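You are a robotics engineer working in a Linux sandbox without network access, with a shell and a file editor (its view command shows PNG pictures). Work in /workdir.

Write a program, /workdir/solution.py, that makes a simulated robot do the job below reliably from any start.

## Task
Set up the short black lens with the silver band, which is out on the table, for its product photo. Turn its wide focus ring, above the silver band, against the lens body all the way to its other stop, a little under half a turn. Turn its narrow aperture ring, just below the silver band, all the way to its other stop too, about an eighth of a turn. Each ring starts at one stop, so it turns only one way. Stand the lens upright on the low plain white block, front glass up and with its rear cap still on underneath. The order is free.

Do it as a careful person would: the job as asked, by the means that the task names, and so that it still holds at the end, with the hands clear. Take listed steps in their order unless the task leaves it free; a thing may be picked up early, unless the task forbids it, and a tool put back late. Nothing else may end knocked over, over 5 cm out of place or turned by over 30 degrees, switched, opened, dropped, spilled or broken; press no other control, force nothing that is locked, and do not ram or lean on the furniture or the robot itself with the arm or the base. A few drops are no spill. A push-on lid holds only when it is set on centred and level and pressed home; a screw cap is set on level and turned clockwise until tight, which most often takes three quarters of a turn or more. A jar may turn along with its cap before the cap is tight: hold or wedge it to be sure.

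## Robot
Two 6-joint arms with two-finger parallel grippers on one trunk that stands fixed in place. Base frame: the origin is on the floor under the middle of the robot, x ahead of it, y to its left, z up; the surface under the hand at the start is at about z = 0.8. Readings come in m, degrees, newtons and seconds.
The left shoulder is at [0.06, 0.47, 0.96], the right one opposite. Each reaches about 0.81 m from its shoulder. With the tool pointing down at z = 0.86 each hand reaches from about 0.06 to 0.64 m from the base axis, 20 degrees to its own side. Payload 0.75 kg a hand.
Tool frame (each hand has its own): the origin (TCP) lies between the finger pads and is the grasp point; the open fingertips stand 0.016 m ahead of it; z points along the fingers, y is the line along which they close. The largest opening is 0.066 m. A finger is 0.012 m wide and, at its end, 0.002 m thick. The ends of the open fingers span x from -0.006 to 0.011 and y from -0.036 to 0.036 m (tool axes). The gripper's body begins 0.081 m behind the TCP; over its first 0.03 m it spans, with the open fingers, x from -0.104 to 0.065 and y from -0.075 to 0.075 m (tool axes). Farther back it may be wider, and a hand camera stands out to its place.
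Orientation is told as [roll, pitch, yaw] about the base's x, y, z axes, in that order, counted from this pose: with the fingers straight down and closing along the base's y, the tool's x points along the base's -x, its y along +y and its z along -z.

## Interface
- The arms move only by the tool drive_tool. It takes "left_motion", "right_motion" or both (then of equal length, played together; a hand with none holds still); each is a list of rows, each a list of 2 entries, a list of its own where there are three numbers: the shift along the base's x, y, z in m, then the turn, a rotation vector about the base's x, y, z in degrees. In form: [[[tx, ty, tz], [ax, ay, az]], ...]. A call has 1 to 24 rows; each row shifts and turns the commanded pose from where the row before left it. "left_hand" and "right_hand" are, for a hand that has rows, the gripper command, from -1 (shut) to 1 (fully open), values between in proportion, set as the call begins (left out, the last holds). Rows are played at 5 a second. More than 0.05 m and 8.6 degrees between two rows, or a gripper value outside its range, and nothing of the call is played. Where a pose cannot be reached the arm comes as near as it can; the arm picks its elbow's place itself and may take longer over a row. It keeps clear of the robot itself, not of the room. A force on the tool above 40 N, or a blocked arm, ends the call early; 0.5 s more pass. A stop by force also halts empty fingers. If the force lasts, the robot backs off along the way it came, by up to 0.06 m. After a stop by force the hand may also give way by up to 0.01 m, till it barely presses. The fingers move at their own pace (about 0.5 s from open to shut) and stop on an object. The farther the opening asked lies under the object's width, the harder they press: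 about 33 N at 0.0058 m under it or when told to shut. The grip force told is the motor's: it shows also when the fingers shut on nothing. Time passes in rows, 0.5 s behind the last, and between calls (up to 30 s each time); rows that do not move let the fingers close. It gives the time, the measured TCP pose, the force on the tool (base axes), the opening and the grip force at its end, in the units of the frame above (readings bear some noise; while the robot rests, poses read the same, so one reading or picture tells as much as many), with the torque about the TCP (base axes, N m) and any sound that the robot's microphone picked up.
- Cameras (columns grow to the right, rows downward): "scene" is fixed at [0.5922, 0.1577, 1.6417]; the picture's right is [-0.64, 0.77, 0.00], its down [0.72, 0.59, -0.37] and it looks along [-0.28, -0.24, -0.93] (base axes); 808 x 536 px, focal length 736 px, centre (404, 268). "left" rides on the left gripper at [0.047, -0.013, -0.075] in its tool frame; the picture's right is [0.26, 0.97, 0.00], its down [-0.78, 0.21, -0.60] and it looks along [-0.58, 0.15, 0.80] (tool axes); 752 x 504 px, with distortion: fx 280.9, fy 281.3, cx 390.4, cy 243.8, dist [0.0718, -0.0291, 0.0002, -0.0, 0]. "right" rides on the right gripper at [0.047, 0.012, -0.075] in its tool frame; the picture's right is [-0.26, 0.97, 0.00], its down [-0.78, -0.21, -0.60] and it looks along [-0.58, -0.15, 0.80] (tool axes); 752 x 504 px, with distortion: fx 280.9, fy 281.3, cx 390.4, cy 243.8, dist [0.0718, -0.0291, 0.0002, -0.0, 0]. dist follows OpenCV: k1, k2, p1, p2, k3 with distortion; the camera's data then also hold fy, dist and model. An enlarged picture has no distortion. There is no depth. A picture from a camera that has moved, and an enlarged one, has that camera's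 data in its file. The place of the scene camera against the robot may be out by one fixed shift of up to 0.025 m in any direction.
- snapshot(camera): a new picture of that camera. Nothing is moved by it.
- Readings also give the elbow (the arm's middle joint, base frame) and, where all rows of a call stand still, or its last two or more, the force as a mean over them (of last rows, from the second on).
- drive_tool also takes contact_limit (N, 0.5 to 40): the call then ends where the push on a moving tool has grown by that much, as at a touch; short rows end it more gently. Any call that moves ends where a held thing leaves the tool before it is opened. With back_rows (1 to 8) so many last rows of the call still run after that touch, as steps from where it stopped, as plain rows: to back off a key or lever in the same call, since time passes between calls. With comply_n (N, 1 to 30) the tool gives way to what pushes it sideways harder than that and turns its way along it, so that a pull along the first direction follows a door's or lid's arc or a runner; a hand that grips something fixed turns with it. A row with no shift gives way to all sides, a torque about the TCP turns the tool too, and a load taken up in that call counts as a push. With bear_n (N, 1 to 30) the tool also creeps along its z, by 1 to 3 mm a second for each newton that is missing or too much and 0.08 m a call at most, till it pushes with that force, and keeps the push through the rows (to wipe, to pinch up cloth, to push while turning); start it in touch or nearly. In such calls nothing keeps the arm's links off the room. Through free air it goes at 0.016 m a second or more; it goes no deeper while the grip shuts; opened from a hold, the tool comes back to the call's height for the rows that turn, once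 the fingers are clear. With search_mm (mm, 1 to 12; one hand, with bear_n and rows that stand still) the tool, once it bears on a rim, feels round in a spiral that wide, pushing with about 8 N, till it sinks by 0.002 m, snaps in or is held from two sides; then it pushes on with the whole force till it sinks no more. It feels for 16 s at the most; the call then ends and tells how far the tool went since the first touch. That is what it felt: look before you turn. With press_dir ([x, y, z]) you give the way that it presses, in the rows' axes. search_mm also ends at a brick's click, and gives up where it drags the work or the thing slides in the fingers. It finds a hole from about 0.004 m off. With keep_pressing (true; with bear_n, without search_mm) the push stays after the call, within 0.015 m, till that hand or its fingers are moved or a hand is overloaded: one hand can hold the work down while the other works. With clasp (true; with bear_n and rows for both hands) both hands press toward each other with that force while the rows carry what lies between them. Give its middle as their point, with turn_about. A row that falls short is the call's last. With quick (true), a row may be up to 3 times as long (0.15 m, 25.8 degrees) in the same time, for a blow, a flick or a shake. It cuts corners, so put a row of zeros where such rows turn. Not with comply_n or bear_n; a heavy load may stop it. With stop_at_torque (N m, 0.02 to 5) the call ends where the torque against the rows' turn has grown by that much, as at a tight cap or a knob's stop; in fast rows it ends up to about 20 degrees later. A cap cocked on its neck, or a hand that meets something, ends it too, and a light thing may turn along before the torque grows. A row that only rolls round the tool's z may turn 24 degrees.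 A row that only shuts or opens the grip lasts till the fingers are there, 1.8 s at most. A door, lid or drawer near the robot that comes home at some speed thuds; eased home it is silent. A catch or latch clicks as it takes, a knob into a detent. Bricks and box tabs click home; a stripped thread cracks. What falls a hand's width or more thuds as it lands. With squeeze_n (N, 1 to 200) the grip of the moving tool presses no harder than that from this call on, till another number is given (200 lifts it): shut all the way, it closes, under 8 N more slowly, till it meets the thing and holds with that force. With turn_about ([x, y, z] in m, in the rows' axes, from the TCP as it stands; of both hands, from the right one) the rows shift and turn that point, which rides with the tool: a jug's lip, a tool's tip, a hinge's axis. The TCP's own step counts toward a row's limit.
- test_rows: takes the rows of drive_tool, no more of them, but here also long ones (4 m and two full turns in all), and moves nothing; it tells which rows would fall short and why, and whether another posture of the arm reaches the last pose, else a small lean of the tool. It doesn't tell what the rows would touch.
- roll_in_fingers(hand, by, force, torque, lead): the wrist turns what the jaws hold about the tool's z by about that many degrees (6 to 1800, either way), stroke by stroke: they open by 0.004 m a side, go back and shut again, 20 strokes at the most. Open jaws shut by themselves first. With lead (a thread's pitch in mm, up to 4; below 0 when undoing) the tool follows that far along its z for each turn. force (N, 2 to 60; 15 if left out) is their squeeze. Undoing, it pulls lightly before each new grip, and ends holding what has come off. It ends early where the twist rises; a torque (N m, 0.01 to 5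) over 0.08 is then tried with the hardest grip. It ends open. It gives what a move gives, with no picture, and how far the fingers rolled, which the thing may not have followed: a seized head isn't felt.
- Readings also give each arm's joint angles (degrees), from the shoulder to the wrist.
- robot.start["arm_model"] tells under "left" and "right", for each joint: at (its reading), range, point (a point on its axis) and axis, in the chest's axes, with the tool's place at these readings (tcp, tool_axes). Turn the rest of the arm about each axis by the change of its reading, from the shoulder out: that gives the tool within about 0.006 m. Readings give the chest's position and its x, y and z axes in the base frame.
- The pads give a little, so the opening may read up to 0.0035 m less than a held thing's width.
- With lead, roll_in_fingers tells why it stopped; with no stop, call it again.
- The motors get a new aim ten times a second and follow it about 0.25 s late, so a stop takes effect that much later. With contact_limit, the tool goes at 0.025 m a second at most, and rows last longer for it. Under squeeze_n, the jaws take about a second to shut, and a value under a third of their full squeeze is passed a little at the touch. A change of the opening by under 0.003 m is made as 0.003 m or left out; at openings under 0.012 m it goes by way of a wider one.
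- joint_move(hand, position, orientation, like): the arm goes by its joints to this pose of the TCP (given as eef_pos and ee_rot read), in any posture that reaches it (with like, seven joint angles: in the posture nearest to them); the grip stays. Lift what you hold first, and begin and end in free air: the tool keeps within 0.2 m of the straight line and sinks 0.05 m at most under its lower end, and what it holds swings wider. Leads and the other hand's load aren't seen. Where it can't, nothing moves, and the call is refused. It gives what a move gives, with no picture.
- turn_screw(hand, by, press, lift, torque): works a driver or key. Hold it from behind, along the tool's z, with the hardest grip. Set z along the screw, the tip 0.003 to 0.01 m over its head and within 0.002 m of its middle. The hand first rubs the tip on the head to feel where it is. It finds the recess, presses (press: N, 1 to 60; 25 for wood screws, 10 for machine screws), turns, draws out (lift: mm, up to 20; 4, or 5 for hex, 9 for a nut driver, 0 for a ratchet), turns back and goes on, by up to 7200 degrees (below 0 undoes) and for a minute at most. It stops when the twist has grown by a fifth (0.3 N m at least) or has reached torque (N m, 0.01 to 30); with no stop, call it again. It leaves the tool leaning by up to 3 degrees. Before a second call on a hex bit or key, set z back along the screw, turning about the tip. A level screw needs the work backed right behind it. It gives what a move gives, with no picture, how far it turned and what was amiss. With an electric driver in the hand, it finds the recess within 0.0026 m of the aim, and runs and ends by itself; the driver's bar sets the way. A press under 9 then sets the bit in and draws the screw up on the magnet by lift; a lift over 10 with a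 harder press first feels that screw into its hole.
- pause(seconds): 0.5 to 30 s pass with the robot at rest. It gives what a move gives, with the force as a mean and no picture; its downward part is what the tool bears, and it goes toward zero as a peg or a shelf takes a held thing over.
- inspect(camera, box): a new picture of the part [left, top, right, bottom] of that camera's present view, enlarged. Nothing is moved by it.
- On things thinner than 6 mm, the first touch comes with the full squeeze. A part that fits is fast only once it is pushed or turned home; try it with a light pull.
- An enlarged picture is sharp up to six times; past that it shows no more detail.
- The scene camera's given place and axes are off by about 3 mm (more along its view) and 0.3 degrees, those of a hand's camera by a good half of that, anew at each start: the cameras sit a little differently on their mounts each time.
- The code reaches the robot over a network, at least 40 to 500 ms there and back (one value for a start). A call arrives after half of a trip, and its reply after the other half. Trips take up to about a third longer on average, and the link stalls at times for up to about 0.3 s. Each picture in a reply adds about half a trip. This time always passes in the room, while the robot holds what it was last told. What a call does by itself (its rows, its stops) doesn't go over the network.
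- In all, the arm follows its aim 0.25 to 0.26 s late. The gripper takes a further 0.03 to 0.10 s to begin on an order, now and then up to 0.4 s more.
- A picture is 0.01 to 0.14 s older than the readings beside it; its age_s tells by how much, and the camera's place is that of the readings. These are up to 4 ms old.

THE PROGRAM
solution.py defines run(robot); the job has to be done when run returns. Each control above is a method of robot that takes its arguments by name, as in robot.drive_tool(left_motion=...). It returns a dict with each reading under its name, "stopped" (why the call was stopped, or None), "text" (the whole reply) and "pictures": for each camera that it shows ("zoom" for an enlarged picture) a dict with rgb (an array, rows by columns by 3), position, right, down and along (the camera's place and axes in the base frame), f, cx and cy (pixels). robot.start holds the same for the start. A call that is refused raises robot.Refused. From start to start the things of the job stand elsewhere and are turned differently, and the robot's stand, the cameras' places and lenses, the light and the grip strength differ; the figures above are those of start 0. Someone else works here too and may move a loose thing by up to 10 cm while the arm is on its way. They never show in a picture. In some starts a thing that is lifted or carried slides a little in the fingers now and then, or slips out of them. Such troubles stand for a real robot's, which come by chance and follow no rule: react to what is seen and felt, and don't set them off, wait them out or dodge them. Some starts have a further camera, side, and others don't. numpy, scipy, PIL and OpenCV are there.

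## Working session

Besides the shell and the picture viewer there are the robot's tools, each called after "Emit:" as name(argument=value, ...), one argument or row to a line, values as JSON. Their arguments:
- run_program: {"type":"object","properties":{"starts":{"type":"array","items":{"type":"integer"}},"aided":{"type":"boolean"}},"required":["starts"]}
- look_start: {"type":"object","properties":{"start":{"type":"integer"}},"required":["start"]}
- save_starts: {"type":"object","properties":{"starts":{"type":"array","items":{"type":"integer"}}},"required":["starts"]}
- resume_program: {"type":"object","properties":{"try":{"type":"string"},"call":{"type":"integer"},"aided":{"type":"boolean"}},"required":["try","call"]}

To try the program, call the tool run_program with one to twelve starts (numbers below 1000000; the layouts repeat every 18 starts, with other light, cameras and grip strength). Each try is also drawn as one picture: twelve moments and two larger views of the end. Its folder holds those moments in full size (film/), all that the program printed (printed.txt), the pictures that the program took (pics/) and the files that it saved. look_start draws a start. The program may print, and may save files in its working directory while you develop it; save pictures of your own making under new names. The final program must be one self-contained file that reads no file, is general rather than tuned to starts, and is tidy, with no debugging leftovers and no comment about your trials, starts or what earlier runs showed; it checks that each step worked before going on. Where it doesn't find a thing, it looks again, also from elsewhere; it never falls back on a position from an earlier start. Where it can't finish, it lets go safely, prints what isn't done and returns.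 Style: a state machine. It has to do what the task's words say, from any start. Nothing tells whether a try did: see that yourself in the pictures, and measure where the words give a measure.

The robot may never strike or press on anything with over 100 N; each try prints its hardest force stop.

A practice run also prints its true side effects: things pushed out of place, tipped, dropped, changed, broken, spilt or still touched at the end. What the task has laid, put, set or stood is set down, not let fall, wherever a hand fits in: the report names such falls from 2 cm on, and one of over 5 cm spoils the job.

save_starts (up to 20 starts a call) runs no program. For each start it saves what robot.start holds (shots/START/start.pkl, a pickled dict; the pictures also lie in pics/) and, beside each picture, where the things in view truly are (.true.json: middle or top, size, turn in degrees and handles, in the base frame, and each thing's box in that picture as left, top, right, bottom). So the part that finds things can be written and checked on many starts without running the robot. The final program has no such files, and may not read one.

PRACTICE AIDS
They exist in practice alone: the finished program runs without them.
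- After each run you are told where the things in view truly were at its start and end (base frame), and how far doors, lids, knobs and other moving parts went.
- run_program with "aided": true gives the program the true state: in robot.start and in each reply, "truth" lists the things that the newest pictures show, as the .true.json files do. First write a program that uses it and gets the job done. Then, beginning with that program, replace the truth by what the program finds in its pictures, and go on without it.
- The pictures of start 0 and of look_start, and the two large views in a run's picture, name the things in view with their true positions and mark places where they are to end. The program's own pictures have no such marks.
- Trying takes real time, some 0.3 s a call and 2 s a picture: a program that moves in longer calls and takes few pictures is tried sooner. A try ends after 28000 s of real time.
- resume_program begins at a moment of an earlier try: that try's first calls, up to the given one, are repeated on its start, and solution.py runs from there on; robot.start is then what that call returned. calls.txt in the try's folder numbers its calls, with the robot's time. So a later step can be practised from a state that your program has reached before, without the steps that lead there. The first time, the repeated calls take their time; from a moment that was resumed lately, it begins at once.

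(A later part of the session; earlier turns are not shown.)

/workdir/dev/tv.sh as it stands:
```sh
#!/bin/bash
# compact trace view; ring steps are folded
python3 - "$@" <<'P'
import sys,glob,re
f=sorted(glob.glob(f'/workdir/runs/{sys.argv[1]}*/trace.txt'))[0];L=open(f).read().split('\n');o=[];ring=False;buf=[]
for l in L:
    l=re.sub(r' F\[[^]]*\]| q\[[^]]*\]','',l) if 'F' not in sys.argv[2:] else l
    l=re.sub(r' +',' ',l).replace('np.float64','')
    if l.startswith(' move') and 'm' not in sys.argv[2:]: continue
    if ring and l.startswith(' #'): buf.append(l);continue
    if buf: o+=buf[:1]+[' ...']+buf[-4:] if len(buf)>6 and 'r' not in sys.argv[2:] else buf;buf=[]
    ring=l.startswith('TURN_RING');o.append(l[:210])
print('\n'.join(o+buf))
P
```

Emit:
run_program(
  starts=[0,1,2,3],
  aided=true,
)

```text
start 0: the program ran to its end; ended at 462 s after 235 calls; force stops 0; side effects: none; picture: runs/011_start0/film.png
truly, at the start (base frame, m): focus ring middle [0.49, 0.09, 0.857], turned to 0.0 degrees (shut 0.0, open 150.0); fixed telephoto aperture ring middle [0.49, 0.09, 0.818], turned to 0.0 degrees (shut 0.0, open 45.0); rear lens cap middle [0.49, 0.09, 0.806], turned -90.0 degrees; low display block middle [0.509, -0.076, 0.82], turned -120.0 degrees; fixed telephoto lens middle [0.49, 0.09, 0.848], turned -90.0 degrees; zip pull middle [0.662, 0.32, 0.86], turned -169.0 degrees
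truly, at the end (base frame, m): focus ring middle [0.48, -0.049, 0.897], turned to 150.0 degrees (shut 0.0, open 150.0); fixed telephoto aperture ring middle [0.48, -0.049, 0.858], turned to 45.0 degrees (shut 0.0, open 45.0); rear lens cap middle [0.48, -0.049, 0.846], turned 143.0 degrees; low display block middle [0.509, -0.076, 0.82], turned -120.0 degrees; fixed telephoto lens middle [0.48, -0.049, 0.888], turned 143.0 degrees; fifty-five millimetre lens cap middle [0.65, -0.42, 0.802], turned -90.0 degrees; zip pull middle [0.662, 0.32, 0.86], turned -169.0 degrees
truly, parts that move: focus ring turns from 0 (shut) to 150 (open) degrees: 0 at the start, 0 to 150 on the way, 150 at the end; fixed telephoto aperture ring turns from 0 (shut) to 45 (open) degrees: 0 at the start, 0 to 45 on the way, 45 at the end
carry: the right camera does not show the lens where it was
place: found nothing to set the lens on
letting go: found nothing to set the lens on
carry: the right camera does not show the lens where it was
Not done: the lens is not standing on the block

start 1: the program ran to its end; ended at 462 s after 250 calls; force stops 1, the hardest at 40 N; side effects: none; picture: runs/011_start1/film.png
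truly, at the start (base frame, m): focus ring middle [0.49, 0.04, 0.857], turned to 0.0 degrees (shut 0.0, open 150.0); fixed telephoto aperture ring middle [0.49, 0.04, 0.818], turned to 0.0 degrees (shut 0.0, open 45.0); rear lens cap middle [0.49, 0.04, 0.806], turned -90.0 degrees; low display block middle [0.539, -0.118, 0.82], turned 30.0 degrees; fixed telephoto lens middle [0.49, 0.04, 0.848], turned -90.0 degrees; zip pull middle [0.662, 0.27, 0.86], turned -169.0 degrees
truly, at the end (base frame, m): focus ring middle [0.54, -0.12, 0.897], turned to 150.0 degrees (shut 0.0, open 150.0); fixed telephoto aperture ring middle [0.54, -0.12, 0.858], turned to 45.0 degrees (shut 0.0, open 45.0); rear lens cap middle [0.54, -0.12, 0.846], turned 129.0 degrees; low display block middle [0.539, -0.118, 0.82], turned 30.0 degrees; fixed telephoto lens middle [0.54, -0.12, 0.888], turned 129.0 degrees; fifty-five millimetre lens cap middle [0.65, -0.47, 0.802], turned -90.0 degrees; zip pull middle [0.662, 0.27, 0.86], turned -169.0 degrees
truly, parts that move: focus ring turns from 0 (shut) to 150 (open) degrees: 0 at the start, 0 to 150 on the way, 150 at the end; fixed telephoto aperture ring turns from 0 (shut) to 45 (open) degrees: 0 at the start, 0 to 45 on the way, 45 at the end; battery door turns from 0 (shut) to 110 (open) degrees: 0 at the start, 0 to 0 on the way, 0 at the end; card door turns from 0 (shut) to 120 (open) degrees: -0 at the start, -0 to -0 on the way, -0 at the end
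turn_ring: left arm stopped: stopped in row 3 (left hand): the force on the tool passed its limit at 40 N (the readings are from after the stop); the commanded pose is now the measured one
Done.

start 2: the program ran to its end; ended at 358 s after 212 calls; force stops 0; side effects: none; picture: runs/011_start2/film.png
truly, at the start (base frame, m): focus ring middle [0.44, 0.09, 0.857], turned to 0.0 degrees (shut 0.0, open 150.0); fixed telephoto aperture ring middle [0.44, 0.09, 0.818], turned to 0.0 degrees (shut 0.0, open 45.0); rear lens cap middle [0.44, 0.09, 0.806], turned -90.0 degrees; low display block middle [0.452, -0.107, 0.82], turned 59.0 degrees; fixed telephoto lens middle [0.44, 0.09, 0.848], turned -90.0 degrees; zip pull middle [0.612, 0.32, 0.86], turned -169.0 degrees; zip pull middle [0.69, 0.26, 0.849], turned -91.0 degrees; zip pull middle [0.741, 0.294, 1.031], turned -84.0 degrees
truly, at the end (base frame, m): focus ring middle [0.452, 0.099, 0.857], turned to 150.0 degrees (shut 0.0, open 150.0); fixed telephoto aperture ring middle [0.452, 0.099, 0.818], turned to 45.0 degrees (shut 0.0, open 45.0); rear lens cap middle [0.452, 0.099, 0.806], turned -146.0 degrees; low display block middle [0.452, -0.107, 0.82], turned 59.0 degrees; fixed telephoto lens middle [0.452, 0.099, 0.848], turned -146.0 degrees; fifty-five millimetre lens cap middle [0.6, -0.42, 0.802], turned -90.0 degrees; memory card middle [0.736, -0.273, 0.801], turned -100.0 degrees
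truly, parts that move: focus ring turns from 0 (shut) to 150 (open) degrees: 0 at the start, 0 to 150 on the way, 150 at the end; fixed telephoto aperture ring turns from 0 (shut) to 45 (open) degrees: 0 at the start, 0 to 45 on the way, 45 at the end
pinch: the right camera does not show the lens where it was
carry: the right camera does not show the lens where it was
carry: the right hand does not come to the lens
Not done: the lens is not standing on the block

start 3: the program ran to its end; ended at 804 s after 415 calls; force stops 0; side effects: none; picture: runs/011_start3/film.png
truly, at the start (base frame, m): focus ring middle [0.44, 0.09, 0.857], turned to 0.0 degrees (shut 0.0, open 150.0); fixed telephoto aperture ring middle [0.44, 0.09, 0.818], turned to 0.0 degrees (shut 0.0, open 45.0); rear lens cap middle [0.44, 0.09, 0.806], turned -90.0 degrees; low display block middle [0.47, -0.073, 0.82], turned -96.0 degrees; fixed telephoto lens middle [0.44, 0.09, 0.848], turned -90.0 degrees; zip pull middle [0.612, 0.32, 0.86], turned -169.0 degrees
truly, at the end (base frame, m): focus ring middle [0.48, 0.106, 0.857], turned to 149.2 degrees (shut 0.0, open 150.0); fixed telephoto aperture ring middle [0.48, 0.106, 0.818], turned to 45.0 degrees (shut 0.0, open 45.0); rear lens cap middle [0.48, 0.106, 0.806], turned 97.0 degrees; low display block middle [0.47, -0.073, 0.82], turned -96.0 degrees; fixed telephoto lens middle [0.48, 0.106, 0.848], turned 97.0 degrees; fifty-five millimetre lens cap middle [0.6, -0.42, 0.802], turned -90.0 degrees; zip pull middle [0.612, 0.32, 0.86], turned -169.0 degrees; memory card middle [0.736, -0.273, 0.801], turned -100.0 degrees; camera battery middle [0.756, -0.176, 0.806], turned -82.0 degrees
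truly, parts that move: focus ring turns from 0 (shut) to 150 (open) degrees: 0 at the start, 0 to 150 on the way, 149.2 at the end; fixed telephoto aperture ring turns from 0 (shut) to 45 (open) degrees: 0 at the start, 0 to 45 on the way, 45 at the end
pinch: the fingers are not on the focus ring
no stop felt at the focus ring
no stop felt at the focus ring
no stop felt at the focus ring
no stop felt at the focus ring
no stop felt at the focus ring
no stop felt at the focus ring
no stop felt at the focus ring
no stop felt at the focus ring
pinch: the fingers are not on the focus ring
no stop felt at the focus ring
pinch: the fingers are not on the focus ring
Not done: the focus ring is not at its other stop; the lens is not standing on the block
```

```bash
cd /workdir; dev/tv.sh 011_start0 | awk '/^CARRY/{f=1} f' | cut -c1-190 | head -120
```

```text
CARRY []
TAKE ['right', (39.4363101875249), 25]
 #147 283s drive r n17 p[400.6 41.7 923.3] Tz -0.02 0.12 w 66.0 66.0 cap[0.474, 0.095, 0.806] y159.0 t0 foc 150.0 ap 45.0
 track_lens v23 foot[472.6 104. 805.5] tilt[-3.2 -1.2] share 0.86 cap[0.474, 0.095, 0.806] y159.0 t0 foc 150.0 ap 45.0
 #149 288s drive r n14 p[443.2 80.8 905.3] Tz -0.04 0.32 w 66.0 66.0 cap[0.474, 0.095, 0.806] y159.0 t0 foc 150.0 ap 45.0
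 track_lens v24 foot[470.3 103.2 804.1] tilt[-1.6 -0.8] share 0.74 cap[0.474, 0.095, 0.806] y159.0 t0 foc 150.0 ap 45.0
 #151 292s drive r n14 p[461.3 96.4 895. ] Tz -0.04 -0.11 w 66.0 66.0 cap[0.474, 0.095, 0.806] y159.0 t0 foc 150.0 ap 45.0
 track_lens v25 foot[469.2 100.9 803.6] tilt[-0.3 0.6] share 0.52 cap[0.474, 0.095, 0.806] y159.0 t0 foc 150.0 ap 45.0
 #153 296s drive r n6 p[461.4 95.9 894.7] Tz -0.01 -0.28 w 66.0 59.4 -1 cap[0.474, 0.095, 0.806] y159.0 t0 foc 150.0 ap 45.0
 #154 299s drive r n6 p[461.1 95.9 894.7] Tz -0.02 0.00 w 66.0 59.1 -1 cap[0.474, 0.095, 0.806] y159.0 t0 foc 150.0 ap 45.0
LIFT ['right', 0.054]
 #155 303s drive r n15 p[460.8 96.6 946.3] Tz 0.02 -0.37 w 66.0 59.1 cap[0.474, 0.095, 0.806] y159.0 t0 foc 150.0 ap 45.0
 track_lens v26 foot[475.3 103.3 854.7] tilt[0.7 0.5] share 0.51 cap[0.474, 0.095, 0.806] y159.0 t0 foc 150.0 ap 45.0
 #157 309s drive r n23 p[491.4 -73.4 946.4] Tz -0.02 -0.31 w 66.0 59.1 cap[0.474, 0.095, 0.806] y159.0 t0 foc 150.0 ap 45.0
 track_lens v27 foot[500.8 -69.1 855.2] tilt[ 2.4 -0.3] share 0.44 cap[0.474, 0.095, 0.806] y159.0 t0 foc 150.0 ap 45.0
LET_GO []
 #159 312s drive r n2 p[491.7 -73.9 947.1] Tz -0.03 0.18 w 66.0 59.1 cap[0.474, 0.095, 0.806] y159.0 t0 foc 150.0 ap 45.0
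 #160 313s drive r n2 p[491. -73.6 942.3] Tz 0.01 0.23 w 66.0 59.1 cap[0.474, 0.095, 0.806] y159.0 t0 foc 150.0 ap 45.0
 #161 314s drive r n2 p[490.8 -73.6 938. ] Tz 0.00 0.21 w 66.0 59.1 cap[0.474, 0.095, 0.806] y159.0 t0 foc 150.0 ap 45.0
 #162 316s drive r n2 p[491.3 -73.4 935.9] Tz -0.02 0.14 w 66.0 59.1 cap[0.474, 0.095, 0.806] y159.0 t0 foc 150.0 ap 45.0
 #163 317s drive r n2 p[491.7 -72.9 935.7] Tz -0.02 0.21 w 66.0 59.1 cap[0.474, 0.095, 0.806] y159.0 t0 foc 150.0 ap 45.0
 #164 319s drive r n4 p[491.7 -73.1 934.8] Tz -0.02 -0.15 w 66.0 66.0 1 cap[0.474, 0.095, 0.806] y159.0 t0 foc 150.0 ap 45.0
 #165 323s drive r n14 p[490.1 -72. 977.1] Tz 0.00 0.08 w 66.0 66.0 cap[0.474, 0.095, 0.806] y159.0 t0 foc 150.0 ap 45.0
 #166 324s drive l n4 p[ 287.7 217.2 1062.6] Tz -0.02 0.11 w 66.0 66.0 1 cap[0.474, 0.095, 0.806] y159.0 t0 foc 150.0 ap 45.0
 #167 327s joint r n0 p[ 357.7 -200.4 1019.7] Tz 0.02 -0.05 w 66.0 66.0 cap[0.474, 0.095, 0.806] y159.0 t0 foc 150.0 ap 45.0
 #168 328s joint l n0 p[ 287.7 217.2 1063. ] Tz 0.00 -0.02 w 66.0 66.0 cap[0.474, 0.095, 0.806] y159.0 t0 foc 150.0 ap 45.0
SURVEY []
 #169 329s joint r n0 p[ 357.3 -200.8 1019.6] Tz 0.01 -0.08 w 66.0 66.0 cap[0.474, 0.095, 0.806] y159.0 t0 foc 150.0 ap 45.0
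 #170 330s joint l n0 p[ 287.6 217.1 1063.1] Tz 0.03 -0.05 w 66.0 66.0 cap[0.474, 0.095, 0.806] y159.0 t0 foc 150.0 ap 45.0
 search_block v28 top[501.7 -72. 840. ] yaw 60 share 0.46 [0.509, -0.076, 0.82]
 search_lens v29 foot[493.6 -79.8 835.8] tilt[-0.3 -0.5] share 0.90 cap[0.504, -0.076, 0.846] y145.0 t0 foc 150.0 ap 45.0
CARRY []
TAKE ['right', (26.973238385785642), 25]
 #172 336s drive r n13 p[ 421.9 -115.1 923.4] Tz 0.02 -0.09 w 66.0 66.0 cap[0.504, -0.076, 0.846] y145.0 t0 foc 150.0 ap 45.0
 track_lens v30 foot[502.4 -64.9 846.6] tilt[-2.9 -1.2] share 0.84 cap[0.504, -0.076, 0.846] y145.0 t0 foc 150.0 ap 45.0
 #174 339s drive r n10 p[ 425.6 -103.7 972.7] Tz 0.02 0.18 w 66.0 66.0 cap[0.504, -0.076, 0.846] y145.0 t0 foc 150.0 ap 45.0
 track_lens v31 foot[503.9 -66.6 846.4] tilt[-2.7 -0.7] share 0.79 cap[0.504, -0.076, 0.846] y145.0 t0 foc 150.0 ap 45.0
 #176 344s drive r n13 p[471.7 -81.8 944.9] Tz 0.01 0.20 w 66.0 66.0 cap[0.504, -0.076, 0.846] y145.0 t0 foc 150.0 ap 45.0
 track_lens v32 foot[502.5 -67.1 846.4] tilt[-2.5 -0.9] share 0.68 cap[0.504, -0.076, 0.846] y145.0 t0 foc 150.0 ap 45.0
 #178 348s drive r n13 p[490.2 -73.8 934.9] Tz 0.00 0.14 w 66.0 66.0 cap[0.504, -0.076, 0.846] y145.0 t0 foc 150.0 ap 45.0
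 track_lens v33 foot[500.3 -68.3 844.6] tilt[-0.2 0.3] share 0.63 cap[0.504, -0.076, 0.846] y145.0 t0 foc 150.0 ap 45.0
 #180 352s drive r n6 p[490.1 -73.6 935.9] Tz 0.02 0.24 w 66.0 59.4 -1 cap[0.504, -0.076, 0.846] y144.0 t0 foc 150.0 ap 45.0
 #181 354s drive r n6 p[490.1 -73.4 936. ] Tz 0.01 -0.03 w 66.0 59.1 -1 cap[0.504, -0.076, 0.846] y145.0 t0 foc 150.0 ap 45.0
LIFT ['right', 0.054]
 #182 358s drive r n15 p[490.4 -72. 989.5] Tz 0.01 0.01 w 66.0 59.1 cap[0.504, -0.073, 0.9] y145.0 t0 foc 150.0 ap 45.0
 track_lens v34 foot[500.4 -66.9 898.5] tilt[-0.1 -0.2] share 0.56 cap[0.504, -0.073, 0.9] y145.0 t0 foc 150.0 ap 45.0
 #184 362s drive r n9 p[498.8 -66.2 991.5] Tz 0.00 0.09 w 66.0 59.1 cap[0.512, -0.067, 0.902] y145.0 t1 foc 150.0 ap 45.0
 track_lens v35 foot[508.9 -60.8 900.5] tilt[ 0. -0.4] share 0.55 cap[0.512, -0.067, 0.902] y145.0 t1 foc 150.0 ap 45.0
PLACE []
 #186 366s drive l n14 p[ 387.5 83.1 1038.7] Tz 0.05 0.07 w 66.0 59.1 cap[0.512, -0.066, 0.902] y145.0 t1 foc 150.0 ap 45.0
 track_lens v36 foot[513.1 -70.7 896.7] tilt[-1.8 0.6] share 0.89 cap[0.512, -0.066, 0.902] y145.0 t1 foc 150.0 ap 45.0
 search_block v37 top[481.8 -53.8 879.5] yaw 57 share 0.37 [0.509, -0.076, 0.82]
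 #188 371s drive r n11 p[467.9 -50.8 990.6] Tz 0.02 0.24 w 66.0 59.1 cap[0.481, -0.051, 0.901] y144.0 t1 foc 150.0 ap 45.0
 track_lens v38 foot[479.7 -45.5 899.6] tilt[ 1.6 -0.3] share 0.50 cap[0.481, -0.051, 0.901] y144.0 t1 foc 150.0 ap 45.0
 #190 375s drive l n10 p[ 360.3 100.6 1040.3] Tz 0.04 0.18 w 66.0 59.1 cap[0.481, -0.051, 0.901] y144.0 t1 foc 150.0 ap 45.0
 track_lens v39 foot[481.5 -54.7 895.6] tilt[-1.4 0.8] share 0.91 cap[0.481, -0.051, 0.901] y144.0 t1 foc 150.0 ap 45.0
 search_block v40 top[476.6 -51.9 880.4] yaw 60 share 0.39 [0.509, -0.076, 0.82]
SET_DOWN ['right']
 #192 378s drive r n9 p[467.1 -50.2 983. ] Tz 0.01 -0.09 w 66.0 58.7 cap[0.48, -0.051, 0.893] y144.0 t1 foc 150.0 ap 45.0
 #193 380s drive r n2 p[466.9 -49.6 983. ] Tz 0.01 0.26 w 66.0 58.7 cap[0.48, -0.049, 0.893] y144.0 t1 foc 150.0 ap 45.0
 #194 381s drive r n2 p[466.8 -49.7 978.1] Tz -0.01 0.26 w 66.0 58.7 cap[0.48, -0.05, 0.888] y144.0 t1 foc 150.0 ap 45.0
 #195 383s drive r n2 p[467.4 -50.3 974.2] Tz 0.04 0.21 w 66.0 58.7 cap[0.48, -0.05, 0.884] y144.0 t1 foc 150.0 ap 45.0
 #196 384s drive r n2 p[467.1 -50.5 970.2] Tz 0.01 0.20 w 66.0 58.7 cap[0.48, -0.051, 0.88] y144.0 t1 foc 150.0 ap 45.0
 #197 385s drive r n2 p[466.9 -50.8 966.6] Tz -0.01 0.23 w 66.0 58.7 cap[0.48, -0.051, 0.876] y144.0 t1 foc 150.0 ap 45.0
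 #198 387s drive r n2 p[466.9 -51. 962.3] Tz -0.01 0.23 w 66.0 58.7 cap[0.48, -0.051, 0.872] y144.0 t1 foc 150.0 ap 45.0
 #199 388s drive r n2 p[466.6 -51. 958.6] Tz -0.02 0.11 w 66.0 58.7 cap[0.48, -0.051, 0.868] y144.0 t1 foc 150.0 ap 45.0
 #200 389s drive r n2 p[466.7 -51.5 954. ] Tz 0.01 0.17 w 66.0 58.7 cap[0.48, -0.052, 0.864] y143.0 t1 foc 150.0 ap 45.0
 #201 391s drive r n2 p[466.6 -51.4 949.9] Tz -0.03 0.19 w 66.0 58.7 cap[0.48, -0.052, 0.86] y143.0 t1 foc 150.0 ap 45.0
 #202 392s drive r n2 p[466.9 -51. 945.1] Tz -0.02 0.16 w 66.0 58.7 cap[0.48, -0.052, 0.855] y143.0 t1 foc 150.0 ap 45.0
 #203 394s drive r n2 p[466.7 -50.5 940.9] Tz 0.00 0.19 w 66.0 58.7 cap[0.48, -0.051, 0.851] y143.0 t1 foc 150.0 ap 45.0
LET_GO []
 #204 395s drive r n2 p[466.7 -49.9 939.8] Tz -0.02 0.17 w 66.0 58.7 cap[0.48, -0.05, 0.85] y143.0 t1 foc 150.0 ap 45.0
 #205 397s drive r n4 p[466.4 -49.5 939.7] Tz 0.02 0.08 w 66.0 66.0 1 cap[0.48, -0.049, 0.846] y143.0 t0 foc 150.0 ap 45.0
 #206 400s drive r n14 p[466. -51.4 979.7] Tz 0.03 0.06 w 66.0 66.0 cap[0.48, -0.049, 0.846] y143.0 t0 foc 150.0 ap 45.0
 #207 402s drive l n4 p[ 360.6 100.2 1042.6] Tz -0.01 0.06 w 66.0 66.0 1 cap[0.48, -0.049, 0.846] y143.0 t0 foc 150.0 ap 45.0
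 #208 405s joint r n0 p[ 358.3 -200.6 1019.4] Tz 0.01 -0.05 w 66.0 66.0 cap[0.48, -0.049, 0.846] y143.0 t0 foc 150.0 ap 45.0
 #209 406s joint l n0 p[ 289.7 212.9 1060.9] Tz 0.00 -0.07 w 66.0 66.0 cap[0.48, -0.049, 0.846] y143.0 t0 foc 150.0 ap 45.0
SURVEY []
 #210 408s joint r n0 p[ 358. -201.1 1019.2] Tz 0.02 -0.04 w 66.0 66.0 cap[0.48, -0.049, 0.846] y143.0 t0 foc 150.0 ap 45.0
 #211 409s joint l n0 p[ 289.1 214. 1060.4] Tz -0.04 -0.06 w 66.0 66.0 cap[0.48, -0.049, 0.846] y143.0 t0 foc 150.0 ap 45.0
 search_block v41 top[500.8 -76.7 840. ] yaw 60 share 0.56 [0.509, -0.076, 0.82]
 search_lens v42 foot[468.9 -52.6 836.3] tilt[-0.5 -0.4] share 0.95 cap[0.48, -0.049, 0.846] y143.0 t0 foc 150.0 ap 45.0
CARRY []
TAKE ['right', (30.585395513176103), 25]
 #213 414s drive r n13 p[399.6 -94.3 922.9] Tz 0.01 0.26 w 66.0 66.0 cap[0.48, -0.049, 0.846] y143.0 t0 foc 150.0 ap 45.0
 track_lens v43 foot[478.5 -37.8 846.1] tilt[-2.5 -1. ] share 0.78 cap[0.48, -0.049, 0.846] y143.0 t0 foc 150.0 ap 45.0
 #215 418s drive r n10 p[405. -79.1 970.2] Tz -0.03 0.16 w 66.0 66.0 cap[0.48, -0.049, 0.846] y143.0 t0 foc 150.0 ap 45.0
 track_lens v44 foot[479. -39.5 846.3] tilt[-2.9 -0.7] share 0.80 cap[0.48, -0.049, 0.846] y143.0 t0 foc 150.0 ap 45.0
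 #217 422s drive r n13 p[447.3 -57.5 945.3] Tz -0.03 -0.13 w 66.0 66.0 cap[0.48, -0.049, 0.846] y143.0 t0 foc 150.0 ap 45.0
 track_lens v45 foot[479.5 -40. 845.7] tilt[-4.6 -0.9] share 0.65 cap[0.48, -0.049, 0.846] y143.0 t0 foc 150.0 ap 45.0
 #219 427s drive r n13 p[464.5 -47.1 935.8] Tz -0.01 -0.01 w 66.0 66.0 cap[0.48, -0.049, 0.846] y143.0 t0 foc 150.0 ap 45.0
 track_lens v46 foot[475.2 -41.1 844.7] tilt[-0.3 0.4] share 0.54 cap[0.48, -0.049, 0.846] y143.0 t0 foc 150.0 ap 45.0
 #221 431s drive r n9 p[467.9 -44.9 936.1] Tz -0.02 0.19 w 66.0 66.0 cap[0.48, -0.049, 0.846] y143.0 t0 foc 150.0 ap 45.0
 track_lens v47 foot[477.7 -41.1 843.4] tilt[-2. -0.5] share 0.60 cap[0.48, -0.049, 0.846] y143.0 t0 foc 150.0 ap 45.0
 #223 435s drive r n9 p[466.7 -48.5 933. ] Tz -0.04 0.02 w 66.0 66.0 cap[0.48, -0.049, 0.846] y143.0 t0 foc 150.0 ap 45.0
 #224 438s drive r n9 p[466.8 -45. 932.2] Tz -0.04 -0.22 w 66.0 66.0 cap[0.48, -0.049, 0.846] y143.0 t0 foc 150.0 ap 45.0
 #225 441s drive r n9 p[467.8 -47.5 934.1] Tz -0.03 -0.15 w 66.0 66.0 cap[0.48, -0.049, 0.846] y143.0 t0 foc 150.0 ap 45.0
 #226 443s drive r n9 p[466.5 -44.7 934.3] Tz 0.00 -0.14 w 66.0 66.0 cap[0.48, -0.049, 0.846] y143.0 t0 foc 150.0 ap 45.0
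 #227 446s drive r n9 p[467.4 -46.3 934.6] Tz -0.01 -0.11 w 66.0 66.0 cap[0.48, -0.049, 0.846] y143.0 t0 foc 150.0 ap 45.0
 track_lens v48 foot[479.4 -40.8 843.8] tilt[-0.1 -0.4] share 0.56 cap[0.48, -0.049, 0.846] y143.0 t0 foc 150.0 ap 45.0
 #229 450s drive r n9 p[472.4 -45.8 933.8] Tz -0.04 0.01 w 66.0 66.0 cap[0.48, -0.049, 0.846] y143.0 t0 foc 150.0 ap 45.0
 track_lens v49 foot[478.8 -41.9 844.7] tilt[0.1 0. ] share 0.48 cap[0.48, -0.049, 0.846] y143.0 t0 foc 150.0 ap 45.0
LET_GO []
 #231 453s drive r n4 p[472.6 -45.6 934.5] Tz -0.02 0.00 w 66.0 66.0 1 cap[0.48, -0.049, 0.846] y143.0 t0 foc 150.0 ap 45.0
 #232 457s drive r n14 p[472.5 -45.5 977.2] Tz -0.03 0.28 w 66.0 66.0 cap[0.48, -0.049, 0.846] y143.0 t0 foc 150.0 ap 45.0
 #233 458s drive l n4 p[ 287.9 217.2 1062.1] Tz 0.03 0.26 w 66.0 66.0 1 cap[0.48, -0.049, 0.846] y143.0 t0 foc 150.0 ap 45.0
 #234 461s joint r n0 p[ 358.2 -201.1 1019.9] Tz 0.02 -0.01 w 66.0 66.0 cap[0.48, -0.049, 0.846] y143.0 t0 foc 150.0 ap 45.0
 #235 462s joint l n0 p[ 287.3 217.6 1062.2] Tz 0.02 -0.09 w 66.0 66.0 cap[0.48, -0.049, 0.846] y143.0 t0 foc 150.0 ap 45.0
```

```bash
cd /workdir; dev/tv.sh 011_start3 | awk '/^RELEASE/{f=1} f' | cut -c1-170 | head -110
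```

```text
RELEASE_RING [-1]
 #47 85s drive l n2 p[443.2 96.4 924. ] Tz 0.05 -0.11 w 59.2 61.9 cap[0.441, 0.093, 0.835] y-141.0 t0 foc 0.0 ap 45.0
 #48 87s drive r n4 p[422. 94.4 863.4] Tz 0.07 0.19 w 59.2 66.0 1 cap[0.441, 0.093, 0.835] y-141.0 t0 foc 0.0 ap 45.0
 #49 89s drive l n5 p[443.4 96.5 924.6] Tz 0.06 0.15 w 59.2 66.0 cap[0.441, 0.093, 0.836] y-170.0 t1 foc 0.0 ap 45.0
 #49 89s drive r n5 p[412.3 86.5 863.3] Tz 0.06 0.15 w 59.2 66.0 cap[0.441, 0.093, 0.836] y-170.0 t1 foc 0.0 ap 45.0
 #50 92s drive r n12 p[384. 64.8 865.2] Tz 0.04 -0.01 w 59.2 66.0 cap[0.441, 0.094, 0.836] y-170.0 t1 foc 0.0 ap 45.0
PINCH []
 #51 97s drive l n20 p[443.3 95.7 924.1] Tz -0.01 -0.10 w 59.2 66.0 cap[0.444, 0.093, 0.835] y-30.0 t2 foc 0.0 ap 45.0
LIFT ['left', 0.012]
 #52 100s drive l n11 p[442.2 97.7 904.1] Tz 0.02 -0.08 w 59.2 66.0 cap[0.443, 0.095, 0.815] y-30.0 t2 foc -0.0 ap 45.0
 track_lens v12 foot[441.3 103.1 810.7] tilt[ 0.8 -3.4] share 0.88 cap[0.443, 0.095, 0.815] y-30.0 t2 foc -0.0 ap 45.0
 #54 103s drive r n10 p[373.2 38. 899.5] Tz 0.00 -0.06 w 59.2 66.0 cap[0.443, 0.095, 0.816] y-30.0 t2 foc 0.0 ap 45.0
 track_lens v13 foot[434.2 109.1 815.4] tilt[-3. -2.2] share 0.82 cap[0.443, 0.095, 0.816] y-30.0 t2 foc 0.0 ap 45.0
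 #56 106s drive r n9 p[360.3 48.5 908.7] Tz 0.03 -0.10 w 59.2 66.0 cap[0.443, 0.095, 0.816] y-30.0 t2 foc -0.0 ap 45.0
 track_lens v14 foot[435.9 110.2 816.9] tilt[-4.1 -3. ] share 0.72 cap[0.443, 0.095, 0.816] y-30.0 t2 foc 0.0 ap 45.0
 #58 112s drive r n13 p[390.6 75.8 875.3] Tz 0.01 0.07 w 59.2 66.0 cap[0.444, 0.094, 0.817] y-30.0 t2 foc 0.0 ap 45.0
 #59 114s drive r n9 p[393. 75.9 880.5] Tz 0.02 0.17 w 59.2 66.0 cap[0.444, 0.094, 0.818] y-30.0 t2 foc -0.0 ap 45.0
 #60 117s drive r n9 p[392.8 74.3 874. ] Tz 0.00 -0.08 w 59.2 66.0 cap[0.444, 0.094, 0.818] y-30.0 t2 foc 0.0 ap 45.0
 track_lens v15 foot[434.6 106.6 817.3] tilt[-3.3 -1.6] share 0.80 cap[0.444, 0.094, 0.818] y-30.0 t2 foc 0.0 ap 45.0
 #62 120s drive r n9 p[392.3 72.5 875.9] Tz 0.00 0.12 w 59.2 66.0 cap[0.444, 0.094, 0.818] y-30.0 t2 foc 0.0 ap 45.0
 track_lens v16 foot[435.1 106.6 817.8] tilt[-3.4 -1.5] share 0.84 cap[0.444, 0.094, 0.818] y-30.0 t2 foc -0.0 ap 45.0
 #64 125s drive r n14 p[415.2 89.5 877. ] Tz 0.05 0.07 w 59.2 66.0 cap[0.444, 0.094, 0.819] y-30.0 t2 foc 4.0 ap 45.0
 #65 127s drive r n9 p[415.2 89.5 877.5] Tz 0.00 0.05 w 59.2 66.0 cap[0.445, 0.094, 0.819] y-30.0 t2 foc 3.9 ap 45.0
 #66 130s drive r n9 p[415. 89.3 879.7] Tz 0.01 -0.30 w 59.2 66.0 cap[0.445, 0.094, 0.819] y-30.0 t2 foc 4.3 ap 45.0
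 #67 132s drive r n9 p[415.9 90.8 879.5] Tz -0.01 -0.07 w 59.2 66.0 cap[0.445, 0.096, 0.819] y-30.0 t2 foc 4.4 ap 45.0
 track_lens v17 foot[436.7 107.3 818.3] tilt[-3.5 -1.8] share 0.78 cap[0.445, 0.096, 0.819] y-30.0 t2 foc 4.4 ap 45.0
 #69 135s drive r n6 p[415.9 91. 879.7] Tz 0.02 0.06 w 59.2 66.0 -1 cap[0.445, 0.096, 0.82] y-30.0 t2 foc 4.4 ap 45.0
LET_GO []
 #70 137s drive r n4 p[415.8 90.9 879.7] Tz 0.01 -0.02 w 59.2 66.0 1 cap[0.445, 0.096, 0.82] y-30.0 t2 foc 4.5 ap 45.0
 #71 140s drive r n14 p[376. 59.2 881.3] Tz 0.01 -0.01 w 59.2 66.0 cap[0.445, 0.095, 0.82] y-30.0 t2 foc 4.5 ap 45.0
 #72 142s drive r n4 p[376.3 59.1 881.3] Tz -0.01 -0.05 w 59.2 66.0 1 cap[0.445, 0.095, 0.82] y-30.0 t2 foc 4.5 ap 45.0
 #73 146s drive r n18 p[375.3 60.3 959. ] Tz 0.02 -0.23 w 59.2 66.0 cap[0.445, 0.095, 0.82] y-30.0 t2 foc 4.5 ap 45.0
 #74 149s drive l n9 p[444.4 96.8 903.7] Tz 0.00 -0.22 w 59.2 66.0 cap[0.446, 0.093, 0.815] y-30.0 t2 foc 4.5 ap 45.0
 #75 150s drive l n2 p[445.1 96.5 902.7] Tz 0.00 -0.16 w 59.2 66.0 cap[0.447, 0.093, 0.814] y-30.0 t3 foc 4.5 ap 45.0
 #76 151s drive l n2 p[446.1 95.4 899.4] Tz -0.05 -0.16 w 59.2 66.0 cap[0.448, 0.091, 0.811] y-30.0 t3 foc 4.5 ap 45.0
 #77 153s drive l n2 p[445.6 95.6 895.6] Tz -0.05 -0.15 w 59.2 66.0 cap[0.448, 0.092, 0.807] y-30.0 t3 foc 4.5 ap 45.0
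 #78 154s drive l n2 p[446.4 94.7 895.1] Tz -0.02 -0.14 w 59.2 66.0 cap[0.448, 0.091, 0.807] y-30.0 t2 foc 4.5 ap 45.0
 #79 155s drive l n2 p[447.4 94.2 894.6] Tz -0.02 -0.13 w 59.2 66.0 cap[0.448, 0.091, 0.806] y-30.0 t2 foc 4.5 ap 45.0
 #80 156s drive l n4 p[447.2 94.6 892.9] Tz -0.02 -0.11 w 66.0 66.0 1 cap[0.448, 0.091, 0.806] y-30.0 t0 foc 4.5 ap 45.0
 #81 161s drive l n17 p[446.9 94. 961.4] Tz 0.01 -0.09 w 66.0 66.0 cap[0.448, 0.091, 0.806] y-30.0 t0 foc 4.5 ap 45.0
 #82 163s joint r n0 p[ 357.9 -199.7 1021.3] Tz -0.02 -0.01 w 66.0 66.0 cap[0.448, 0.091, 0.806] y-30.0 t0 foc 4.5 ap 45.0
 #83 166s joint l n0 p[ 290.1 216. 1060.9] Tz 0.03 -0.04 w 66.0 66.0 cap[0.448, 0.091, 0.806] y-30.0 t0 foc 4.5 ap 45.0
SURVEY []
 #84 167s joint r n0 p[ 357.4 -200.9 1020.2] Tz 0.07 0.01 w 66.0 66.0 cap[0.448, 0.091, 0.806] y-30.0 t0 foc 4.5 ap 45.0
 #85 168s joint l n0 p[ 289.8 216.1 1060.7] Tz 0.05 -0.04 w 66.0 66.0 cap[0.448, 0.091, 0.806] y-30.0 t0 foc 4.5 ap 45.0
 search_block v18 top[476.3 -82. 840. ] yaw 84 share 0.95 [0.47, -0.073, 0.82]
 search_lens v19 foot[452.8 84.6 813. ] tilt[-1.7 -1.9] share 0.88 cap[0.448, 0.091, 0.806] y-30.0 t0 foc 4.5 ap 45.0
HOLD []
TAKE ['left', 50, 90]
 #87 172s drive l n13 p[415.9 116. 995.8] Tz -0.07 -0.06 w 66.0 66.0 cap[0.448, 0.091, 0.806] y-30.0 t0 foc 4.5 ap 45.0
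 #88 176s drive l n12 p[454.2 85.5 970.8] Tz -0.03 -0.01 w 66.0 66.0 cap[0.448, 0.091, 0.806] y-30.0 t0 foc 4.5 ap 45.0
 track_lens v20 foot[446.8 100.9 802.1] tilt[ 0.9 -2.6] share 0.99 cap[0.448, 0.091, 0.806] y-30.0 t0 foc 4.5 ap 45.0
 #90 180s drive l n13 p[451.8 98.2 928.1] Tz -0.01 -0.04 w 66.0 66.0 cap[0.448, 0.091, 0.806] y-30.0 t0 foc 4.5 ap 45.0
 #91 182s drive l n9 p[447.1 96.8 923.8] Tz 0.01 -0.05 w 66.0 66.0 cap[0.448, 0.091, 0.806] y-30.0 t0 foc 4.5 ap 45.0
 track_lens v21 foot[447.9 99.8 801.8] tilt[ 0.8 -2.7] share 0.93 cap[0.448, 0.091, 0.806] y-30.0 t0 foc 4.5 ap 45.0
 #93 186s drive l n9 p[450.4 95.3 919.1] Tz 0.01 -0.01 w 66.0 66.0 cap[0.448, 0.091, 0.806] y-30.0 t0 foc 4.5 ap 45.0
 track_lens v22 foot[448. 99.4 801.6] tilt[ 0.9 -2.4] share 0.89 cap[0.448, 0.091, 0.806] y-30.0 t0 foc 4.5 ap 45.0
 #95 190s drive l n13 p[449.4 96. 895.5] Tz 0.02 -0.03 w 66.0 66.0 cap[0.448, 0.091, 0.806] y-30.0 t0 foc 4.5 ap 45.0
 track_lens v23 foot[448.5 98.7 801.2] tilt[ 1. -2.3] share 0.89 cap[0.448, 0.091, 0.806] y-30.0 t0 foc 4.5 ap 45.0
 #97 193s drive l n6 p[449.6 95.8 895.9] Tz 0.02 0.00 w 59.2 66.0 -1 cap[0.448, 0.091, 0.806] y-30.0 t0 foc 4.5 ap 45.0
 #98 195s drive l n6 p[449.5 95.9 895.8] Tz 0.00 -0.01 w 58.8 66.0 -1 cap[0.448, 0.091, 0.806] y-30.0 t0 foc 4.5 ap 45.0
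PINCH []
 #99 198s drive l n11 p[449.8 97.3 896.6] Tz -0.06 0.02 w 58.8 66.0 cap[0.449, 0.095, 0.806] y34.0 t1 foc 4.5 ap 45.0
LIFT ['left', 0.012]
 #100 200s drive l n10 p[450.3 99.1 903.9] Tz -0.03 0.00 w 58.8 66.0 cap[0.45, 0.097, 0.814] y34.0 t2 foc 4.5 ap 45.0
 #101 203s drive l n9 p[449.8 95.7 910.4] Tz 0.05 -0.01 w 58.8 66.0 cap[0.45, 0.093, 0.821] y34.0 t2 foc 4.5 ap 45.0
 track_lens v24 foot[448.7 100.3 816.2] tilt[ 0.7 -2.9] share 0.89 cap[0.45, 0.093, 0.821] y34.0 t2 foc 4.5 ap 45.0
 #103 208s drive r n18 p[371.4 50.2 907.2] Tz 0.02 -0.14 w 58.8 66.0 cap[0.451, 0.092, 0.822] y34.0 t2 foc 4.5 ap 45.0
 track_lens v25 foot[444.3 106. 822.6] tilt[-3.2 -1.8] share 0.76 cap[0.451, 0.092, 0.822] y34.0 t2 foc 4.5 ap 45.0
 #105 212s drive r n9 p[361.5 57.3 912.2] Tz -0.01 0.13 w 58.8 66.0 cap[0.451, 0.092, 0.822] y34.0 t2 foc 4.5 ap 45.0
 track_lens v26 foot[444.5 106.3 823.5] tilt[-3.4 -1.9] share 0.73 cap[0.451, 0.092, 0.822] y34.0 t2 foc 4.5 ap 45.0
 #107 216s drive r n13 p[396.8 80.9 884.9] Tz 0.01 0.03 w 58.8 66.0 cap[0.451, 0.092, 0.822] y34.0 t2 foc 4.5 ap 45.0
 #108 218s drive r n9 p[397.4 79.2 883.9] Tz 0.00 0.03 w 58.8 66.0 cap[0.451, 0.092, 0.822] y34.0 t2 foc 4.5 ap 45.0
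 track_lens v27 foot[444.2 104.5 823. ] tilt[-3.5 -1.7] share 0.76 cap[0.451, 0.092, 0.822] y34.0 t2 foc 4.5 ap 45.0
 #110 222s drive r n14 p[421.5 90.8 880.2] Tz 0.00 -0.19 w 58.8 66.0 cap[0.452, 0.093, 0.822] y34.0 t2 foc 6.4 ap 45.0
 #111 225s drive r n9 p[420. 90.1 883.8] Tz 0.00 0.17 w 58.8 66.0 cap[0.452, 0.093, 0.823] y34.0 t2 foc 6.7 ap 45.0
 track_lens v28 foot[444.8 104.4 822.6] tilt[-3.5 -1.6] share 0.79 cap[0.452, 0.093, 0.823] y34.0 t2 foc 6.7 ap 45.0
 #113 228s drive r n6 p[419.8 90.1 884. ] Tz -0.01 -0.13 w 58.8 64.6 -1 cap[0.452, 0.093, 0.823] y34.0 t2 foc 6.8 ap 45.0
 #114 230s drive r n6 p[419.7 90. 884. ] Tz 0.03 -0.12 w 58.8 64.3 -1 cap[0.452, 0.093, 0.823] y34.0 t2 foc 6.4 ap 45.0
TURN_RING []
 #115 231s drive l n3 p[452.3 96.4 912.5] Tz 0.04 -0.17 w 58.8 63.6 cap[0.452, 0.093, 0.823] y31.0 t2 foc 7.5 ap 45.0
 #116 232s drive l n3 p[452.3 96.4 912.5] Tz 0.01 -0.12 w 58.8 63.6 cap[0.452, 0.093, 0.823] y29.0 t2 foc 10.3 ap 45.0
 #117 234s drive l n3 p[452.6 96.2 912.3] Tz 0.05 -0.16 w 58.8 63.6 cap[0.453, 0.093, 0.822] y26.0 t2 foc 13.2 ap 45.0
 #118 235s drive l n3 p[451.7 96.5 910.8] Tz 0.06 -0.17 w 58.8 63.2 cap[0.452, 0.093, 0.821] y23.0 t2 foc 16.0 ap 45.0
RELEASE_RING [-1]
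 #119 236s drive l n2 p[451.5 96.6 910.8] Tz 0.00 0.11 w 58.8 63.2 cap[0.452, 0.093, 0.821] y23.0 t1 foc 16.1 ap 45.0
 #120 238s drive r n4 p[419. 89.9 883.7] Tz -0.03 0.06 w 58.8 66.0 1 cap[0.451, 0.093, 0.821] y23.0 t1 foc 16.1 ap 45.0
 #121 240s drive l n5 p[451.2 96.2 910.6] Tz 0.01 0.18 w 58.8 66.0 cap[0.451, 0.092, 0.821] y-7.0 t1 foc 16.1 ap 45.0
 #121 240s drive r n5 p[408.3 84.1 883.2] Tz 0.01 0.18 w 58.8 66.0 cap[0.451, 0.092, 0.821] y-7.0 t1 foc 16.1 ap 45.0
 #122 243s drive r n12 p[377.5 67.3 883.9] Tz 0.03 0.08 w 58.8 66.0 cap[0.451, 0.092, 0.821] y-7.0 t1 foc 16.1 ap 45.0
PINCH []
 #123 245s drive l n8 p[451.7 97.3 908.1] Tz -0.05 0.02 w 58.8 66.0 cap[0.452, 0.094, 0.818] y34.0 t2 foc 16.1 ap 45.0
LIFT ['left', 0.012]
 #124 248s drive l n9 p[450.4 98.8 903.8] Tz 0.00 0.04 w 58.8 66.0 cap[0.45, 0.096, 0.814] y34.0 t2 foc 16.1 ap 45.0
 #125 250s drive l n9 p[450.6 94.9 907.9] Tz 0.03 0.03 w 58.8 66.0 cap[0.451, 0.091, 0.818] y34.0 t2 foc 16.1 ap 45.0
 track_lens v29 foot[450. 99. 813.6] tilt[ 0.5 -2.5] share 0.87 cap[0.451, 0.091, 0.818] y34.0 t2 foc 16.1 ap 45.0
 #127 254s drive r n9 p[370.1 49.1 902.9] Tz -0.01 0.00 w 58.8 66.0 cap[0.451, 0.091, 0.818] y34.0 t2 foc 16.1 ap 45.0
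 track_lens v30 foot[444.7 104.7 819.5] tilt[-3.3 -1.4] share 0.77 cap[0.451, 0.091, 0.818] y34.0 t2 foc 16.1 ap 45.0
 #129 258s drive r n12 p[397.7 78. 879.9] Tz 0.02 -0.03 w 58.8 66.0 cap[0.452, 0.091, 0.819] y34.0 t2 foc 16.1 ap 45.0
 track_lens v31 foot[444.6 103.2 819.4] tilt[-3.6 -1.2] share 0.81 cap[0.452, 0.091, 0.819] y34.0 t2 foc 16.1 ap 45.0
 #131 262s drive r n14 p[423.3 91.6 882.2] Tz 0.03 -0.27 w 58.8 66.0 cap[0.453, 0.093, 0.819] y34.0 t2 foc 24.8 ap 45.0
 #132 265s drive r n9 p[420.9 91.4 880.3] Tz 0.04 -0.04 w 58.8 66.0 cap[0.453, 0.093, 0.819] y34.0 t2 foc 24.2 ap 45.0
 track_lens v32 foot[446.1 104.7 819.1] tilt[-3.5 -1.5] share 0.77 cap[0.453, 0.093, 0.819] y34.0 t2 foc 24.2 ap 45.0
 #134 268s drive r n6 p[421.3 91.1 880.5] Tz 0.03 0.10 w 58.8 64.6 -1 cap[0.453, 0.094, 0.82] y34.0 t2 foc 24.1 ap 45.0
 #135 270s drive r n6 p[421.4 91.1 880.7] Tz 0.04 -0.23 w 58.8 64.6 -1 cap[0.453, 0.094, 0.82] y34.0 t2 foc 24.1 ap 45.0
TURN_RING []
 #136 271s drive l n3 p[453.4 97.4 909.4] Tz 0.06 -0.35 w 58.8 63.6 cap[0.454, 0.094, 0.82] y31.0 t2 foc 25.0 ap 45.0
 ...
 #175 325s drive l n3 p[453.7 99. 912.3] Tz 0.08 -0.03 w 58.8 63.6 cap[0.453, 0.095, 0.822] y-86.0 t1 foc 142.2 ap 45.0
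 #176 326s drive l n3 p[453.8 98.9 912.3] Tz 0.06 -0.13 w 58.8 63.6 cap[0.454, 0.095, 0.822] y-89.0 t1 foc 145.1 ap 45.0
```

```bash
cd /workdir; cat > dev/mo.py <<'E'
import sys,glob,cv2,numpy as np
# montage of overlays: mo.py run n n n ...
d=sorted(glob.glob(f'/workdir/runs/{sys.argv[1]}*'))[0]
ims=[cv2.resize(cv2.imread(f'{d}/v{int(n):03d}.jpg'),(752,504)) for n in sys.argv[2:]]
while len(ims)%2: ims.append(ims[0]*0)
cv2.imwrite('/workdir/pics/a.jpg',np.vstack([np.hstack(ims[i:i+2]) for i in range(0,len(ims),2)]))
E
python3 dev/mo.py 011_start0 23 24 25 27; dev/tv.sh 011_start1 F | grep -B8 -A3 'passed its' | cut -c1-200;  dev/tv.sh 011_start2 | grep -B3 'LET_GO'| cut -c1-200
```

```text
 #47 95s drive r n9 p[412.5 81.5 863.6] F[-0.6 -0.3 -3. ] Tz 0.02 -0.09 w 59.0 65.9 q[ 64.6 46.2 87.2 46. -34.7 -34.8] cap[0.46, 0.089, 0.832] y-89.0 t0 foc 0.0 ap 0.0
 track_lens v17 foot[443.4 106.2 837.5] tilt[-4.2 -1. ] share 0.72 cap[0.46, 0.089, 0.832] y-89.0 t0 foc 0.0 ap 0.0
 #49 99s drive r n14 p[435.2 99. 864.3] F[-1.6 -3.4 0.1] Tz -0.01 0.01 w 59.0 65.9 q[ 63.1 49.8 78.9 49.6 -30.6 -40.2] cap[0.46, 0.089, 0.833] y-89.0 t0 foc 0.0 ap 0.0
 track_lens v18 foot[445.1 103.8 836.4] tilt[-4.7 -0.8] share 0.62 cap[0.46, 0.089, 0.833] y-89.0 t0 foc 0.0 ap 0.0
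 #51 102s drive r n6 p[436.2 98.4 864.6] F[ 1.4 -0.2 0.8] Tz -0.04 0.20 w 59.0 62.7 q[ 63.1 49.8 78.9 49.9 -30.6 -40.5] -1 cap[0.46, 0.089, 0.833] y-89.0 t0 foc 0.0 ap -0.0
 #52 104s drive r n6 p[436.2 98.4 864.8] F[ 0.6 -1.3 0. ] Tz -0.03 0.25 w 59.0 62.4 q[ 63.1 49.8 78.8 50.1 -30.6 -40.6] -1 cap[0.46, 0.089, 0.833] y-89.0 t0 foc 0.0 ap -0.0
TURN_RING []
 #53 105s drive l n3 p[462.2 95. 923.7] F[-23. 21.8 -14.6] Tz 0.04 0.20 w 59.0 62.4 q[ 43.1 46.9 42.7 -0.2 93.2 100.3] cap[0.46, 0.089, 0.834] y-92.0 t0 foc 0.0 ap 2.5
 #54 107s drive l n3 p[462.3 95.6 926. ] F[-18.1 16.2 -8.2] Tz 0.00 -0.11 w 59.0 62.4 q[43.1 47. 42.2 -0.3 93.7 97.5] stopped in row 3 (left hand): the force on the tool passed its limit at 40 N (the 
LET_GO []
 #55 108s drive r n4 p[436.6 98. 867.5] F[ 1.3 2.3 -1.7] Tz -0.01 0.23 w 59.0 65.9 q[ 63.1 49.6 78.8 50.7 -30.9 -40.9] 1 cap[0.46, 0.09, 0.836] y-94.0 t0 foc 0.0 ap 5.3
 #56 112s drive r n14 p[399.5 63.8 865.3] F[ 1.3 2.8 -2.8] Tz 0.02 0.01 w 59.0 65.9 q[ 65.6 43.2 93.1 46.2 -37.7 -33. ] cap[0.459, 0.089, 0.836] y-94.0 t0 foc 0.0 ap 17.9
 track_lens v12 foot[446.3 88.6 813.7] tilt[-1.9 -1.4] share 0.89 cap[0.445, 0.089, 0.818] y-31.0 t1 foc 0.0 ap 45.0
 #56 100s drive r n11 p[374.2 26.3 902.3] Tz -0.02 0.20 w 59.1 65.9 cap[0.445, 0.089, 0.818] y-31.0 t1 foc 0.0 ap 45.0
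 track_lens v13 foot[429.4 113.8 801.8] tilt[-2.1 2. ] share 0.49 cap[0.445, 0.089, 0.818] y-31.0 t1 foc 0.0 ap 45.0
LET_GO []
--
LIFT ['right', 0.054]
 #180 305s drive r n15 p[436.2 109.9 943.2] Tz -0.02 0.28 w 65.9 59.4 cap[0.45, 0.093, 0.857] y-146.0 t1 foc 150.0 ap 45.0
 track_lens v33 foot[445.5 111.9 853. ] tilt[-0.5 3.4] share 0.49 cap[0.45, 0.093, 0.857] y-146.0 t1 foc 150.0 ap 45.0
LET_GO []
--
 track_lens v40 foot[456.3 120.6 798.6] tilt[-2.7 2.1] share 0.54 cap[0.452, 0.099, 0.806] y-146.0 t0 foc 150.0 ap 45.0
 #206 348s drive r n9 p[428.1 103.6 900.7] Tz -0.01 0.00 w 65.9 65.9 cap[0.452, 0.099, 0.806] y-146.0 t0 foc 150.0 ap 45.0
 track_lens v41 foot[450.1 118.2 797. ] tilt[-0.8 3.6] share 0.65 cap[0.452, 0.099, 0.806] y-146.0 t0 foc 150.0 ap 45.0
LET_GO []
```

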